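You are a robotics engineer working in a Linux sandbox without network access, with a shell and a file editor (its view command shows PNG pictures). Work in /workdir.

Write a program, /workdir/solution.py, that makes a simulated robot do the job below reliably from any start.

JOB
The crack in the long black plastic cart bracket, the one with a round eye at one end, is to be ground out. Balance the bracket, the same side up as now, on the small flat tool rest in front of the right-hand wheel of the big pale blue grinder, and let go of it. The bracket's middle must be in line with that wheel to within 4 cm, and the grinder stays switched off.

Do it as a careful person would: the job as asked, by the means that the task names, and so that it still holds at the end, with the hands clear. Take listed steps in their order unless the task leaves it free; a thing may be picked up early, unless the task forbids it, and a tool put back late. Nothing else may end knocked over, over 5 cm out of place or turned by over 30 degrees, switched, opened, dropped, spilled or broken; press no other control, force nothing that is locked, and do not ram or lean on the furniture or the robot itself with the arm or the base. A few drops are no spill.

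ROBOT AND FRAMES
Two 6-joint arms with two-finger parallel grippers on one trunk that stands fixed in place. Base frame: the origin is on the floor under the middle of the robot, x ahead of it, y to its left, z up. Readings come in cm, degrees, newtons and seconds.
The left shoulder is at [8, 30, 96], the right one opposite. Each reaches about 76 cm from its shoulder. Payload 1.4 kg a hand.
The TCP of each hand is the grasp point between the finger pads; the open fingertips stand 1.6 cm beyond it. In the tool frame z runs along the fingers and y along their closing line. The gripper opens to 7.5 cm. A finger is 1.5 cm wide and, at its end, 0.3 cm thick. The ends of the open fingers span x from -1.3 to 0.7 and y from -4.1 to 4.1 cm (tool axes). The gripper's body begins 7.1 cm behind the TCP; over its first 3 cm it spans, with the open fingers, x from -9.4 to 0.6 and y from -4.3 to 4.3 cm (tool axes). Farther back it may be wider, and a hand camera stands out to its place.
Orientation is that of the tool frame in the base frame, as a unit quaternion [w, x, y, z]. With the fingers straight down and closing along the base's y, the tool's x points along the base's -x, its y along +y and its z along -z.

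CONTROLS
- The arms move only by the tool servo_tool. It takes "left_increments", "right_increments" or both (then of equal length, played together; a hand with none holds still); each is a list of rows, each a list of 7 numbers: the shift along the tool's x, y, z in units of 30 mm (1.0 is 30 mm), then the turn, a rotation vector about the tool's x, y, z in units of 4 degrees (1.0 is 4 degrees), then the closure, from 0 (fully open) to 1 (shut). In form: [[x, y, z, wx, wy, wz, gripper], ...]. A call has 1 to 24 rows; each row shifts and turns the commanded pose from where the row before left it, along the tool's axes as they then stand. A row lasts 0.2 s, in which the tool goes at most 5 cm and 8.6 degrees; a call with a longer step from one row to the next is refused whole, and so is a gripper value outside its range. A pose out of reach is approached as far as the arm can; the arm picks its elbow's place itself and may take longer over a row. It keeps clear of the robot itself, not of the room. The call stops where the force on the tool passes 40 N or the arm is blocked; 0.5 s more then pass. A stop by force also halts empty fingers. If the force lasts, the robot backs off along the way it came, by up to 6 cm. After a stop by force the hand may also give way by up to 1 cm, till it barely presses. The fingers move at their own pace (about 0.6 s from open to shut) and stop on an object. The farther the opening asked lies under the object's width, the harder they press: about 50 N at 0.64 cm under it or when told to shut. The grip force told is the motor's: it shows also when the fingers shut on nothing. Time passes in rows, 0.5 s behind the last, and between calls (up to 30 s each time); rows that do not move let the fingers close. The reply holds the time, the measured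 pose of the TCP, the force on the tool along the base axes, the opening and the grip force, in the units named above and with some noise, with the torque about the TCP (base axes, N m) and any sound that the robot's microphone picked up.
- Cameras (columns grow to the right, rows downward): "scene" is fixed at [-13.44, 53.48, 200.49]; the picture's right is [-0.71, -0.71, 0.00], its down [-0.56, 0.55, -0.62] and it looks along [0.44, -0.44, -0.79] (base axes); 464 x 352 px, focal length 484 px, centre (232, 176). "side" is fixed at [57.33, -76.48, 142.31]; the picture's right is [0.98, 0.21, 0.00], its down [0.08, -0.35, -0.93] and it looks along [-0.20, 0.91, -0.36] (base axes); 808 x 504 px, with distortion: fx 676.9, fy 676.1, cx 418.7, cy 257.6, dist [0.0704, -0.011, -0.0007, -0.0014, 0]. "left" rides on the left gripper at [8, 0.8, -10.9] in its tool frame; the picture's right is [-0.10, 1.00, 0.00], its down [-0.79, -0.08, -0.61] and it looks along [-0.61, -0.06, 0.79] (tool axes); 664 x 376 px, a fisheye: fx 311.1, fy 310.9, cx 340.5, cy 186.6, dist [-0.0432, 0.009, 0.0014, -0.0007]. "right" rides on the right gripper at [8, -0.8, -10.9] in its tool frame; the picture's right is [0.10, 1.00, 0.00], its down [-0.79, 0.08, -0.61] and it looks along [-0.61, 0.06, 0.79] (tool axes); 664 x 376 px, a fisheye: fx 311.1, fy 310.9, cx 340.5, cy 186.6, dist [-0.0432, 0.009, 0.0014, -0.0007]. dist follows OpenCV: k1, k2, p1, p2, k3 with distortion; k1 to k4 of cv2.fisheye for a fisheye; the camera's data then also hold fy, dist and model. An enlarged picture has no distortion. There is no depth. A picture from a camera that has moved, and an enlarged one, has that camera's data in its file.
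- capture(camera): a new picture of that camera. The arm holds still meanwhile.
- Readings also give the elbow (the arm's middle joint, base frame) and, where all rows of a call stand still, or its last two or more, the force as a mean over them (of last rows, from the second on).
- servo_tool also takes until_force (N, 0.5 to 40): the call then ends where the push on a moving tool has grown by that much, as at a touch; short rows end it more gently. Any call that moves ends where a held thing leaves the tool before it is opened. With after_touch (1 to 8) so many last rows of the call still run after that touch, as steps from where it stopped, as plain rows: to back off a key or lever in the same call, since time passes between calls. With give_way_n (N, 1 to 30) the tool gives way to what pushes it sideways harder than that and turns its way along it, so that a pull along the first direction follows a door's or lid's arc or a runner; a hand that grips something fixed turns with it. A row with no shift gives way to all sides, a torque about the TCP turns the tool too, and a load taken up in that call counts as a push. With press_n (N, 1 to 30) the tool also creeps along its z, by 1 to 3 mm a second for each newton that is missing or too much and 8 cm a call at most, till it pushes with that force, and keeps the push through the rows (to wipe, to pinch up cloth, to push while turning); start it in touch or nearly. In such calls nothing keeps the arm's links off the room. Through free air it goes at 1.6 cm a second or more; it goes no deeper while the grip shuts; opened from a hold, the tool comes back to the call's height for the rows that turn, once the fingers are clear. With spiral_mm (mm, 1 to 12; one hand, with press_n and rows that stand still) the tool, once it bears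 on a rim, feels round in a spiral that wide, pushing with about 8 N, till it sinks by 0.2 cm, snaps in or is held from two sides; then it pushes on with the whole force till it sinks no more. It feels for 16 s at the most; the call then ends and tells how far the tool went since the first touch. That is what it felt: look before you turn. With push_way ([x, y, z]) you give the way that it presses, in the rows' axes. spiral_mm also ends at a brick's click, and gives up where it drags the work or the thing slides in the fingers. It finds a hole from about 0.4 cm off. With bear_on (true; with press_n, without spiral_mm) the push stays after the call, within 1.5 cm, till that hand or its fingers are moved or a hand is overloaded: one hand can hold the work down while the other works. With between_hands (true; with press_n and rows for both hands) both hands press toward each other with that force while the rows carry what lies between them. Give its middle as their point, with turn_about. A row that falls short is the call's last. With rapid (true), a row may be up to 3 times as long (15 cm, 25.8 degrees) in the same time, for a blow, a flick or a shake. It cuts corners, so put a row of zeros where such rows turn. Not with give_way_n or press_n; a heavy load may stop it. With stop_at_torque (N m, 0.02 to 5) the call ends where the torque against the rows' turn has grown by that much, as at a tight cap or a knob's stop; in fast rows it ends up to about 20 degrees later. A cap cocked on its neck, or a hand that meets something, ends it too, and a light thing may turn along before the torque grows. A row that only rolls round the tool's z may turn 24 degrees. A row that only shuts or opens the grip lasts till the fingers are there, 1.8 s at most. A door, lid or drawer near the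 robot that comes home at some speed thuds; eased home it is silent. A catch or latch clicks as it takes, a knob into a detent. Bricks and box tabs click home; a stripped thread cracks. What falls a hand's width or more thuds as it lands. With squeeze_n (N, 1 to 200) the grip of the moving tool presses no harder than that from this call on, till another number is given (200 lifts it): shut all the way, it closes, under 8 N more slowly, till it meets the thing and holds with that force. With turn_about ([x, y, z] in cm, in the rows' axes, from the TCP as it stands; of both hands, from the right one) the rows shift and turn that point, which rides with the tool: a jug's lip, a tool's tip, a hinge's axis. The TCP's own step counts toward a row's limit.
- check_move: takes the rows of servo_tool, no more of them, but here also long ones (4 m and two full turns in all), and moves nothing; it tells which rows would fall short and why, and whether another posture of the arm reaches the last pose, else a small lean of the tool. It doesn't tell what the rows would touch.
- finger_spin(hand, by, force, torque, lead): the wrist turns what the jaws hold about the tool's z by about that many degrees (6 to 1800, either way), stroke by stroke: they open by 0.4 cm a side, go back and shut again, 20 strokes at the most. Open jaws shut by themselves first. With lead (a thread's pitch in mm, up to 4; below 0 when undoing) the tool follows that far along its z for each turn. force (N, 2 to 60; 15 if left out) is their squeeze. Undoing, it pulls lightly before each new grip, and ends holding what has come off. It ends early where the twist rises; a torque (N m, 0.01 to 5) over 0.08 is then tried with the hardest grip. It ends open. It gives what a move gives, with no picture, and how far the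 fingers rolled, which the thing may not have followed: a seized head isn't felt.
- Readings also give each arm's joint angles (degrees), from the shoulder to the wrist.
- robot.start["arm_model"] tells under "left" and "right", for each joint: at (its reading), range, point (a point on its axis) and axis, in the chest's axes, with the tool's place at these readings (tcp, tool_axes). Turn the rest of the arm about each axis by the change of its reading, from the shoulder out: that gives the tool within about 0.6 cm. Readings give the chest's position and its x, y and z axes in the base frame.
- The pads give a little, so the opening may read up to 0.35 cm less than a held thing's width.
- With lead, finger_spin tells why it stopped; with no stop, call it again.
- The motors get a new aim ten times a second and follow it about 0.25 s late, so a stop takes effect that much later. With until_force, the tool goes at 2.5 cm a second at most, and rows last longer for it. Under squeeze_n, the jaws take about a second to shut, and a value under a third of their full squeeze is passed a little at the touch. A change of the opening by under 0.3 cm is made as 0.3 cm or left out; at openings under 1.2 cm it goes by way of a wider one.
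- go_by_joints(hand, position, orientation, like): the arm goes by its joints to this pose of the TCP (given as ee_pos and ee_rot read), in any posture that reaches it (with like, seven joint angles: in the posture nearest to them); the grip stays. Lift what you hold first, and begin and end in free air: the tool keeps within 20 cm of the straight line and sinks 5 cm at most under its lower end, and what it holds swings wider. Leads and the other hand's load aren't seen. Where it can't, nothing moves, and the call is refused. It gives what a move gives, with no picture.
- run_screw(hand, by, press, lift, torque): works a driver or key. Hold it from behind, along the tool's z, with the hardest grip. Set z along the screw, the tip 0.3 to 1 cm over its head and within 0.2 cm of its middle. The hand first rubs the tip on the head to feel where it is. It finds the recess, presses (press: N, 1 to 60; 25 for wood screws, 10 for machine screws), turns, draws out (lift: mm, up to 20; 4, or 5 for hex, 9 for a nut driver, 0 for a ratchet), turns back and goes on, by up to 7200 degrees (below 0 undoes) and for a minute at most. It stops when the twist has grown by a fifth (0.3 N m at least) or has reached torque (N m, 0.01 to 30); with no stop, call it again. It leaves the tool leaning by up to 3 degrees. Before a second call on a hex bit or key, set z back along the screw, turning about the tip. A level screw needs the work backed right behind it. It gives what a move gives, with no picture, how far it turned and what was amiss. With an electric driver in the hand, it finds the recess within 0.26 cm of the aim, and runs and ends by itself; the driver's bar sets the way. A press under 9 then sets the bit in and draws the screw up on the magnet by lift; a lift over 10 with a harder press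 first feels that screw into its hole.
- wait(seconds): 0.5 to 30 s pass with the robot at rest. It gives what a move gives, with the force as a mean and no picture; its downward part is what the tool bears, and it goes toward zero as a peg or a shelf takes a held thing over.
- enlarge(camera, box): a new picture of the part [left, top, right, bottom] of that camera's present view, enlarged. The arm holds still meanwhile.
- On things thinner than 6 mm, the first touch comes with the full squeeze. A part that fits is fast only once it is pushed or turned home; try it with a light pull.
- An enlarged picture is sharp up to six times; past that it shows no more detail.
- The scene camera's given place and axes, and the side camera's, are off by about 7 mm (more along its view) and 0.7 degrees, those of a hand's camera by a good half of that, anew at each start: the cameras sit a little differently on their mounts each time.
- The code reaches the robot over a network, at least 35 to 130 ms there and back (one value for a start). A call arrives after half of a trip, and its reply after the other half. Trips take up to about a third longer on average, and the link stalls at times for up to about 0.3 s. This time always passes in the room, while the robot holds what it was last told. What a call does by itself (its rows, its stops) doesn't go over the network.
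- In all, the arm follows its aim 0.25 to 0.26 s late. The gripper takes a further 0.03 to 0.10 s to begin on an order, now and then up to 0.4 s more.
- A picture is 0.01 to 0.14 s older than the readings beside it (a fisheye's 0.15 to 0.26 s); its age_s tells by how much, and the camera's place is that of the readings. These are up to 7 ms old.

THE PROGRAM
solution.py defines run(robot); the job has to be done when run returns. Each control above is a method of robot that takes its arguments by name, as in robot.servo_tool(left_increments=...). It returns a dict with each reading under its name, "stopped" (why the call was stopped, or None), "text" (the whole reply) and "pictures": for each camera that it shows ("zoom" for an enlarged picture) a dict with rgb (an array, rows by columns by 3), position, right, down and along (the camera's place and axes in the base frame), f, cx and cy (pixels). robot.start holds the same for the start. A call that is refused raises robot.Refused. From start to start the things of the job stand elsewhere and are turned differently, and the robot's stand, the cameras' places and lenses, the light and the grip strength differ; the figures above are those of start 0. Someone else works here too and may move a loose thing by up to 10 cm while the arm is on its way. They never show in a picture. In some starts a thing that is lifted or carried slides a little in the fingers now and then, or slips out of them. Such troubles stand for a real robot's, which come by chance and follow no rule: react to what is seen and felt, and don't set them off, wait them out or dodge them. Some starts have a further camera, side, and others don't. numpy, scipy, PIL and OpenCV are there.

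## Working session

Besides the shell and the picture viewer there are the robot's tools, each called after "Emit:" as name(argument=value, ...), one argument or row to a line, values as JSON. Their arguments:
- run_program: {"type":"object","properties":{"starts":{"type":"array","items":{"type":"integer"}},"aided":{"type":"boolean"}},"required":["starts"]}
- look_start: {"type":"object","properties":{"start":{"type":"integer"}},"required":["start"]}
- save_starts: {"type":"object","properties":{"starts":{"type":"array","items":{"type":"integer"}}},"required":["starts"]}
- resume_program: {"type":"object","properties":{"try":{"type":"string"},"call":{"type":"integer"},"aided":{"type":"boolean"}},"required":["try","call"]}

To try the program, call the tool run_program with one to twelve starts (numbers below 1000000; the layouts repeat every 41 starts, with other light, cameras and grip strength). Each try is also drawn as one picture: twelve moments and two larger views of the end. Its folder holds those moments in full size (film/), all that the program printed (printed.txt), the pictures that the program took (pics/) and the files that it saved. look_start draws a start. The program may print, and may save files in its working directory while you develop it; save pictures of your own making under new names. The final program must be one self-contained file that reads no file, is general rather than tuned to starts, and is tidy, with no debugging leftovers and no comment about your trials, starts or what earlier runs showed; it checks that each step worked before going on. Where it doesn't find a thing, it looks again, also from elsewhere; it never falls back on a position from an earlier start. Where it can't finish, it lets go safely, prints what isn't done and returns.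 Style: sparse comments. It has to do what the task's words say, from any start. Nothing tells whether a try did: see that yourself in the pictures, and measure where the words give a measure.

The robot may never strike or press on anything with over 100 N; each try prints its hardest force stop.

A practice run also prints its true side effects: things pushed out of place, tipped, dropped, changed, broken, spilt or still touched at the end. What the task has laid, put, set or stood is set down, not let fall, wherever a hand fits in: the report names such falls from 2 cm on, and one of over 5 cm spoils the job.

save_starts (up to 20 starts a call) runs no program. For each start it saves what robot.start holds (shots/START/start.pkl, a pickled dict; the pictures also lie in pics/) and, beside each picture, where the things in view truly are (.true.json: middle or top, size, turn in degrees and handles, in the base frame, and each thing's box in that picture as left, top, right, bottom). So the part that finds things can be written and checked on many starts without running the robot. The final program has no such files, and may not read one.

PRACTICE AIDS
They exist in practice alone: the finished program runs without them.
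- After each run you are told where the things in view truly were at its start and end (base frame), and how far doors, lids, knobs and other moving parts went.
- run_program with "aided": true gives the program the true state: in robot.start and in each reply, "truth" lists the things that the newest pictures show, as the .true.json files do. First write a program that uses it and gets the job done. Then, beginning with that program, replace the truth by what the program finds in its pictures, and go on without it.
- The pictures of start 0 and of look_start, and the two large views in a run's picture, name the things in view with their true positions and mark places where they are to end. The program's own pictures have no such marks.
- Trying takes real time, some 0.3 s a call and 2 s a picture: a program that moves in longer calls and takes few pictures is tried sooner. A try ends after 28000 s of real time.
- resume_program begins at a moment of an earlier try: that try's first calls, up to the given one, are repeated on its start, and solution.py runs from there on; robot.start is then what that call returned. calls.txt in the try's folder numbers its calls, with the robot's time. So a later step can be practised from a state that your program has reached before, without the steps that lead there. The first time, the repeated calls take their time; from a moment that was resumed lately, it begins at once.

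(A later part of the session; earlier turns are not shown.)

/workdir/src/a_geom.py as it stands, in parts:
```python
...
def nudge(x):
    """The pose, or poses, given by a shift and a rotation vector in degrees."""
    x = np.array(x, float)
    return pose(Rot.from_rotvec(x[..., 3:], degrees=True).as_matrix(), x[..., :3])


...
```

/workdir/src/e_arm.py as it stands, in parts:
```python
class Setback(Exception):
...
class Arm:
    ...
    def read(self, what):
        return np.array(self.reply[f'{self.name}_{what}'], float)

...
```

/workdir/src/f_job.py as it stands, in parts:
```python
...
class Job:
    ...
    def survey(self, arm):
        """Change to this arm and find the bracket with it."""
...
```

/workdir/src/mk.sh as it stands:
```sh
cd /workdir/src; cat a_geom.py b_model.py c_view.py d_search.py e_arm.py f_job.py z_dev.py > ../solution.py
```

```bash
cd /workdir/src; cat f_job.py
```

```text
STEEP, FLAT = 73, 88        # tilts of the hand; only a flat hand fits under the tool rests
LANE = -13.5                # x at which the bracket's eye passes the switch and the wheel
SHAFT_X = -13.1             # x at which it rises between the switch and the bench's edge
SPOT = -13.3                # x at which it is set down
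PINCH = 3.3 * Z             # where the fingers hold the bracket
ASTRIDE = 0.15              # closure at which the fingers just clear the eye
LOOKOUTS = {'right': (([29, -14, 110], 30), ([29, -22, 110], 10), ([27, -26, 114], -15)),
            'left': (([29, 18, 110], -5), ([29, 26, 110], -30), ([27, 14, 114], 20))}
ATTEMPTS = 8


class Job:
    def __init__(self, robot):
        self.robot = robot
        self.left, self.right = Arm(robot, 'left'), Arm(robot, 'right')
        self.arm = self.right
        self.bracket = None     # its pose in the grinder's frame
        self.held = None        # its pose in the tool's frame while it is held
        self.attempt = 0

    @property
    def way(self):
        """+1 if the bracket's tail points left, -1 if it points right."""
        return np.sign(self.bracket[1, 0])

    @property
    def shaft_y(self):
        """The y of the eye at which the bracket can rise between the switch and the tool rests."""
        return -10.5 if self.way > 0 else 2.5

    @property
    def balanced(self):
        x, y, z = point(self.bracket, BALANCE)
        on_rest = REST_X[0] + 0.7 < x < REST_X[1] - 0.7 and REST_Y[0] + 1 < y < REST_Y[1] - 1 and abs(z - REST_Z) < 1
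        return on_rest and abs(point(self.bracket, MIDDLE)[1] - WHEEL_Y) < 3.5

    def other(self):
        return self.left if self.arm is self.right else self.right

    def follow(self, view, slack):
        """Correct the poses of the hand and the bracket by a picture; return the lesser share of their outlines found."""
        arm = self.arm
        G, hand, mount = arm.mount @ inv(arm.tool), arm.hand, arm.mount
        sway = [0.3] * 3 + [1] * 3
        if self.held is None:
            def lying(x):
                shifted = nudge(x[:6]) @ G
                return shifted, shifted @ self.bracket @ nudge([x[6], x[7], 0, 0, 0, x[8]]), mount

            drift = slack * np.array([0.05, 0.05, 0.25])
            (G, B, _), shares = view.fit([GRINDER, SILHOUETTE, hand], lying, [*sway, *drift], 8, fitted=2)
        else:
            def pinched(x):
                return mount @ self.held @ pose(t=PINCH) @ nudge(x) @ pose(t=-PINCH), G, mount

            slide = slack * np.array([0.03, 0.07, 0.07, 2.5, 0.7, 0.7])
            (B, _, _), of_bracket = view.fit([SILHOUETTE, GRINDER, hand], pinched, slide, 8)
            (G, _, _), of_grinder = view.fit([GRINDER, SILHOUETTE, hand], lambda x: (nudge(x) @ G, B, mount), sway, 8)
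            shares, self.held = np.r_[of_grinder, of_bracket], inv(mount) @ B
        arm.sees(G)
        self.bracket = inv(G) @ B
        return min(shares)

    def look(self, view=None):
        view = view or self.arm.view()
        return self.follow(view, 1) > 0.56 or self.follow(view, 4) > 0.48

    def search(self):
        """Find the grinder near where it should be and the bracket anywhere before it; tell whether both were."""
        arm, view = self.arm, self.arm.view()
        G, share = settle_grinder(view, arm.hand, arm.mount, arm.mount @ inv(arm.tool))
        if share < 0.6:
            return False
        arm.sees(G)
        bracket, match = find_bracket(view, arm.hand, arm.mount, G)
        if match < 0.2:
            return False
        self.bracket = bracket
        return self.follow(view, 4) > 0.5

    def locate(self):
        """Find the grinder from near the body."""
        arm, best = self.arm, 0.64
        arm.park()
        for place, azimuth in LOOKOUTS[arm.name]:
            arm.go_near_body(np.add(place, [0, 0, self.attempt]), aim(47, azimuth))
            if arm.calibrate() < 0.55:
                continue
            view = arm.view()
            G, share = settle_grinder(view, arm.hand, arm.mount, guess_grinder(view))
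            if share > best:
                arm.base, best = None, share
                arm.sees(G)
            if best > 0.72:
                break
        if arm.base is None:
            raise Setback('the big grinder was not found')

    def survey(self, arm):
        """Change to this arm and find the bracket with it."""
        self.arm = arm
        self.other().park()
        arm.grip(0)
        if arm.base is None:
            self.locate()
        stands = [(15, -20, 19), (4, -10, 15), (22, -12, 15)]
        for y, azimuth, z in np.roll(stands, -self.attempt, 0):
            arm.go(pose(aim(45, azimuth * arm.side), [-33, y * arm.side - 5, z]))
            if self.search():
                return
        arm.base = None
        raise Setback('the bracket was not found upright in front of the grinder')

    def pinch_pose(self, tilt, beyond, height):
        """The hand astride the eye, its fingertips this far beyond the eye's middle and above its foot."""
        across = nudge([*self.bracket[:3, 3], 0, 0, (heading(self.bracket) + 180) % 180 - 90])
        return across @ pose(aim(tilt), [beyond, 0, height]) @ pose(t=-FINGERTIP)

    def tip(self):
        """Where the fingertips are from the eye: along the bracket, beyond its middle line, above its foot."""
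        along, across, height = point(inv(self.bracket) @ self.arm.tool, FINGERTIP)
        return along, -across * self.way, height

    def approach(self, tilt):
        arm, expected = self.arm, self.bracket
        arm.grip(ASTRIDE)
        arm.go(self.pinch_pose(55, -12, 10))
        if not self.search() or norm((self.bracket - expected)[:3, 3]) > 2:
            raise Setback('the bracket is not where it was')
        for beyond, height, pace in ((-6, 7, 2.5), (-2, 5.5, 2.5), (0.1, 4.4, 1)):
            arm.go(self.pinch_pose(tilt, beyond, height), pace)
            view = arm.view()
            if not self.look(view) or shifted(view, arm.hand, arm.mount, arm.mount @ inv(arm.tool) @ self.bracket):
                raise Setback('the bracket is not where it was')

    def grasp(self, tilt):
        """Pinch the top of the eye. The inner fingertip dips between the ribs, or lies on them if the hand is flat."""
        arm = self.arm
        self.approach(tilt)
        floor, depth, limit = (BAR_H, 0.2, 0.6) if tilt == STEEP else (RIB_H, 0.45, 1.0)
        touches, unanswered = 0, 0.0
        for _ in range(20):
            along, beyond, height = self.tip()
            lined_up = abs(along) < 0.5 and depth - 0.25 < beyond < limit
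            touches = touches + 1 if lined_up and height < floor + 0.15 else 0
            if touches == 3 or touches and height < floor - 0.1:
                break
            if unanswered > 2:
                raise Setback('something is in the way of the hand')
            wanted = height - 0.35 if lined_up or height > 3.7 and abs(along) < 0.5 else max(height, 3.3)
            arm.go(self.pinch_pose(tilt, depth, wanted), 0.5)
            self.look()
            unanswered += self.tip()[2] - wanted
        else:
            raise Setback('the fingers did not get down beside the eye')
        arm.grip(1, squeeze_n=15)
        arm.grip(1, squeeze_n=200)
        if not (self.look() and arm.pinching):
            raise Setback('the fingers missed the eye')
        self.held = inv(arm.tool) @ self.bracket

    def steer(self, target, pace):
        self.arm.go(target, pace)
        if not self.arm.pinching:
            raise Setback('the bracket slipped out of the fingers')
        self.look()

    def bring(self, x, y, z, near=0.0, pace=1.0, tries=1):
        """Bring the foot of the held bracket's eye to this place, the bracket level and square to the wheel."""
        goal = nudge([x, y, z, 0, 0, 90 * self.way])
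        for _ in range(tries):
            self.steer(goal @ inv(self.held), pace)
            if (np.abs(self.bracket - goal)[:3, 3] < near).all():
                return

    def lift_off(self):
        """Take the hand's weight off the bracket, then draw it out from under the switch."""
        x, y, _ = self.bracket[:3, 3]
        for _ in range(5):
            self.steer(pose(t=0.35 * Z) @ self.arm.tool, 0.5)
            if point(self.bracket, BALANCE)[2] > 0.1:
                break
        self.bring(min(x, LANE), y, 0.5, 0.5, 0.5, 4)

    def shunt(self):
        """Move the bracket along the bench to where it can be lifted."""
        self.bring(SPOT, self.shaft_y, 0.7, 0.8, tries=4)
        self.set_down(self.shaft_y, 0)

    def carry(self):
        """Raise the bracket between the bench's edge and the switch, take it over the rest and set it down."""
        self.bring(LANE, self.bracket[1, 3], 1.2)
        self.bring(LANE, self.shaft_y, 1.2)
        self.bring(SHAFT_X, self.shaft_y, 1.5, (0.35, 0.8, 1), tries=4)
        _, beyond, height = self.tip()
        if height > EYE_H - 0.55 or beyond < -0.4:
            raise Setback('the bracket slid too far in the fingers to be lifted')
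        if point(self.bracket, BALANCE)[0] > SHAFT_X + 0.55:
            self.bring(LANE, self.shaft_y, 1.5, (0.35, 0.8, 1), tries=4)
        for x, z in ((SHAFT_X, 5), (SHAFT_X + 0.4, 8.5), (SHAFT_X + 0.4, 12)):
            self.bring(x, self.shaft_y, z)
        self.bring(LANE, self.shaft_y, REST_Z + 2, 0.6, tries=4)
        y = WHEEL_Y - self.way * (MIDDLE[0] + BALANCE[0]) / 2
        self.bring(LANE, (self.shaft_y + y) / 2, REST_Z + 2)
        self.bring(LANE, y, REST_Z + 2, 1.0, tries=4)
        self.bring(SPOT, y, REST_Z + 1.2, 0.5, 0.5, 2)
        self.set_down(y, REST_Z)

    def set_down(self, y, surface):
        """Lower the bracket till it is seen to lie on the surface or sinks no more, and let go of it."""
        lowest, stalls = np.inf, 0
        for _ in range(20):
            gap = apply(self.bracket, SOLE)[:, 2].min() - surface
            lowest, stalls = (gap, 0) if gap < lowest - 0.1 else (lowest, stalls + 1)
            if gap < 0.05 or stalls >= (2 if gap < 0.35 else 4):
                break
            if gap > 0.6 and not stalls:
                self.bring(SPOT, y, self.bracket[2, 3] - np.clip(gap / 2, 0.35, 2), pace=0.5)
            else:
                self.steer(pose(t=-0.35 * Z) @ self.arm.tool, 0.5)
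        if gap > 1 or surface and not self.balanced:
            raise Setback('the bracket did not come down where it should')
        for closure in (0.4, 0.33, 0.25, ASTRIDE):
            self.arm.grip(closure)
        self.held = None
        self.bracket = nudge([*self.bracket[:2, 3], surface, 0, 0, heading(self.bracket)])
        self.withdraw()

    def withdraw(self):
        arm = self.arm
        arm.grip(ASTRIDE)
        if arm.base is not None and arm.tool[0, 3] > -24:
            arm.go(pose(t=[-0.5, 0, 3.5]) @ arm.tool, 1)
            arm.go(pose(t=[-27 - arm.tool[0, 3], 0, 1]) @ arm.tool, 1)

    def put_back(self):
        """Take the held bracket back down to the bench, the way it came."""
        self.look()
        y, z = self.bracket[1:3, 3]
        if z > REST_Z - 1:
            self.bring(LANE, y, REST_Z + 2, 0.7, tries=3)
            self.bring(LANE, self.shaft_y, REST_Z + 2, 0.7, tries=3)
        if z > 3:
            y = self.shaft_y
            self.bring(LANE, y, 1.5, 1.0, tries=3)
        self.set_down(y, 0)

    def recover(self):
        """Put down what is still held and get the hand away from the grinder."""
        for _ in range(3):
            try:
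                self.arm.reply = self.robot.wait(seconds=1)
                if self.held is not None and self.arm.pinching:
                    self.put_back()
                else:
                    self.held = None
                    self.withdraw()
                return
            except (Setback, self.robot.Refused) as trouble:
                print('While backing off:', trouble)

    def advance(self):
        """Take the next step that the bracket's place calls for; tell whether it now lies balanced on the rest."""
        self.survey(self.arm)
        if self.bracket[2, 3] < 1 and self.arm.side == self.way:
            self.survey(self.other())
        if self.bracket[2, 3] > 1:
            if not self.balanced:
                raise Setback('the bracket lies on the rest, but off its middle')
            return True
        tilt = STEEP if abs(self.bracket[1, 3]) < 12 else FLAT
        if not self.arm.reaches(self.pinch_pose(tilt, 0.5, BAR_H)):
            self.survey(self.other())
        self.grasp(tilt)
        self.lift_off()
        if tilt == FLAT or self.arm.side == self.way:
            self.shunt()
            return False
        self.carry()
        return self.follow(self.arm.view(), 6) > 0.6 and self.balanced


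def run(robot):
    job, done = Job(robot), False
    for job.attempt in range(ATTEMPTS):
        try:
            done = job.advance()
        except (Setback, robot.Refused) as trouble:
            print('Setback:', trouble)
            job.recover()
        if done:
            break
    if job.held is None:
        with suppress(Setback, robot.Refused):
            job.arm.park()
    print('The bracket is balanced on the rest.' if done else 'Not done: the bracket is not balanced on the right-hand tool rest.')
```

```bash
cd /workdir/src && python3 - <<'E'
import re
p='f_job.py'; s=open(p).read()
s=s.replace("""                shifted = nudge(x[:6]) @ G
                return shifted, shifted @ self.bracket""","""                swayed = nudge(x[:6]) @ G
                return swayed, swayed @ self.bracket""")
s=s.replace('''tell whether it now lies balanced on the rest."""
        self.survey(self.arm)''','''tell whether it now lies balanced on the rest."""
        if self.held is not None:
            raise Setback('the bracket has not been put down yet')
        self.survey(self.arm)''')
open(p,'w').write(s)
p='b_model.py'; s=open(p).read()
s=s.rstrip('\n')+'\n'
open(p,'w').write(s)
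E
cat > final.sh <<'E'
cd /workdir/src
cat a_geom.py b_model.py c_view.py d_search.py e_arm.py f_job.py | python3 -c "
import sys,re
sys.stdout.write(re.sub(r'\n{4,}','\n\n\n',sys.stdin.read()))" > ../solution.py
E
sh final.sh; cd ..; python3 -m pyflakes solution.py 2>&1 | head; python3 -c "import solution"; wc solution.py; grep -n "truth\|open(\|print(" solution.py; python3 - <<'E'
import re
s=open('/workdir/solution.py').read()
names=set(re.findall(r'\b[A-Z][A-Z_]{2,}\b',s))|set(re.findall(r'def (\w+)',s))
for n in sorted(names):
    c=len(re.findall(r'\b'+n+r'\b',s))
    if c<2: print(n,c)
print(max(len(l) for l in s.split('\n')))
E
```

```text
python3.13: No module named pyflakes
  839  4996 37741 solution.py
801:                print('While backing off:', trouble)
832:            print('Setback:', trouble)
839:    print('The bracket is balanced on the rest.' if done else 'Not done: the bracket is not balanced on the right-hand tool rest.')
BORDER_REPLICATE 1
INTER_LINEAR 1
run 1
141
```

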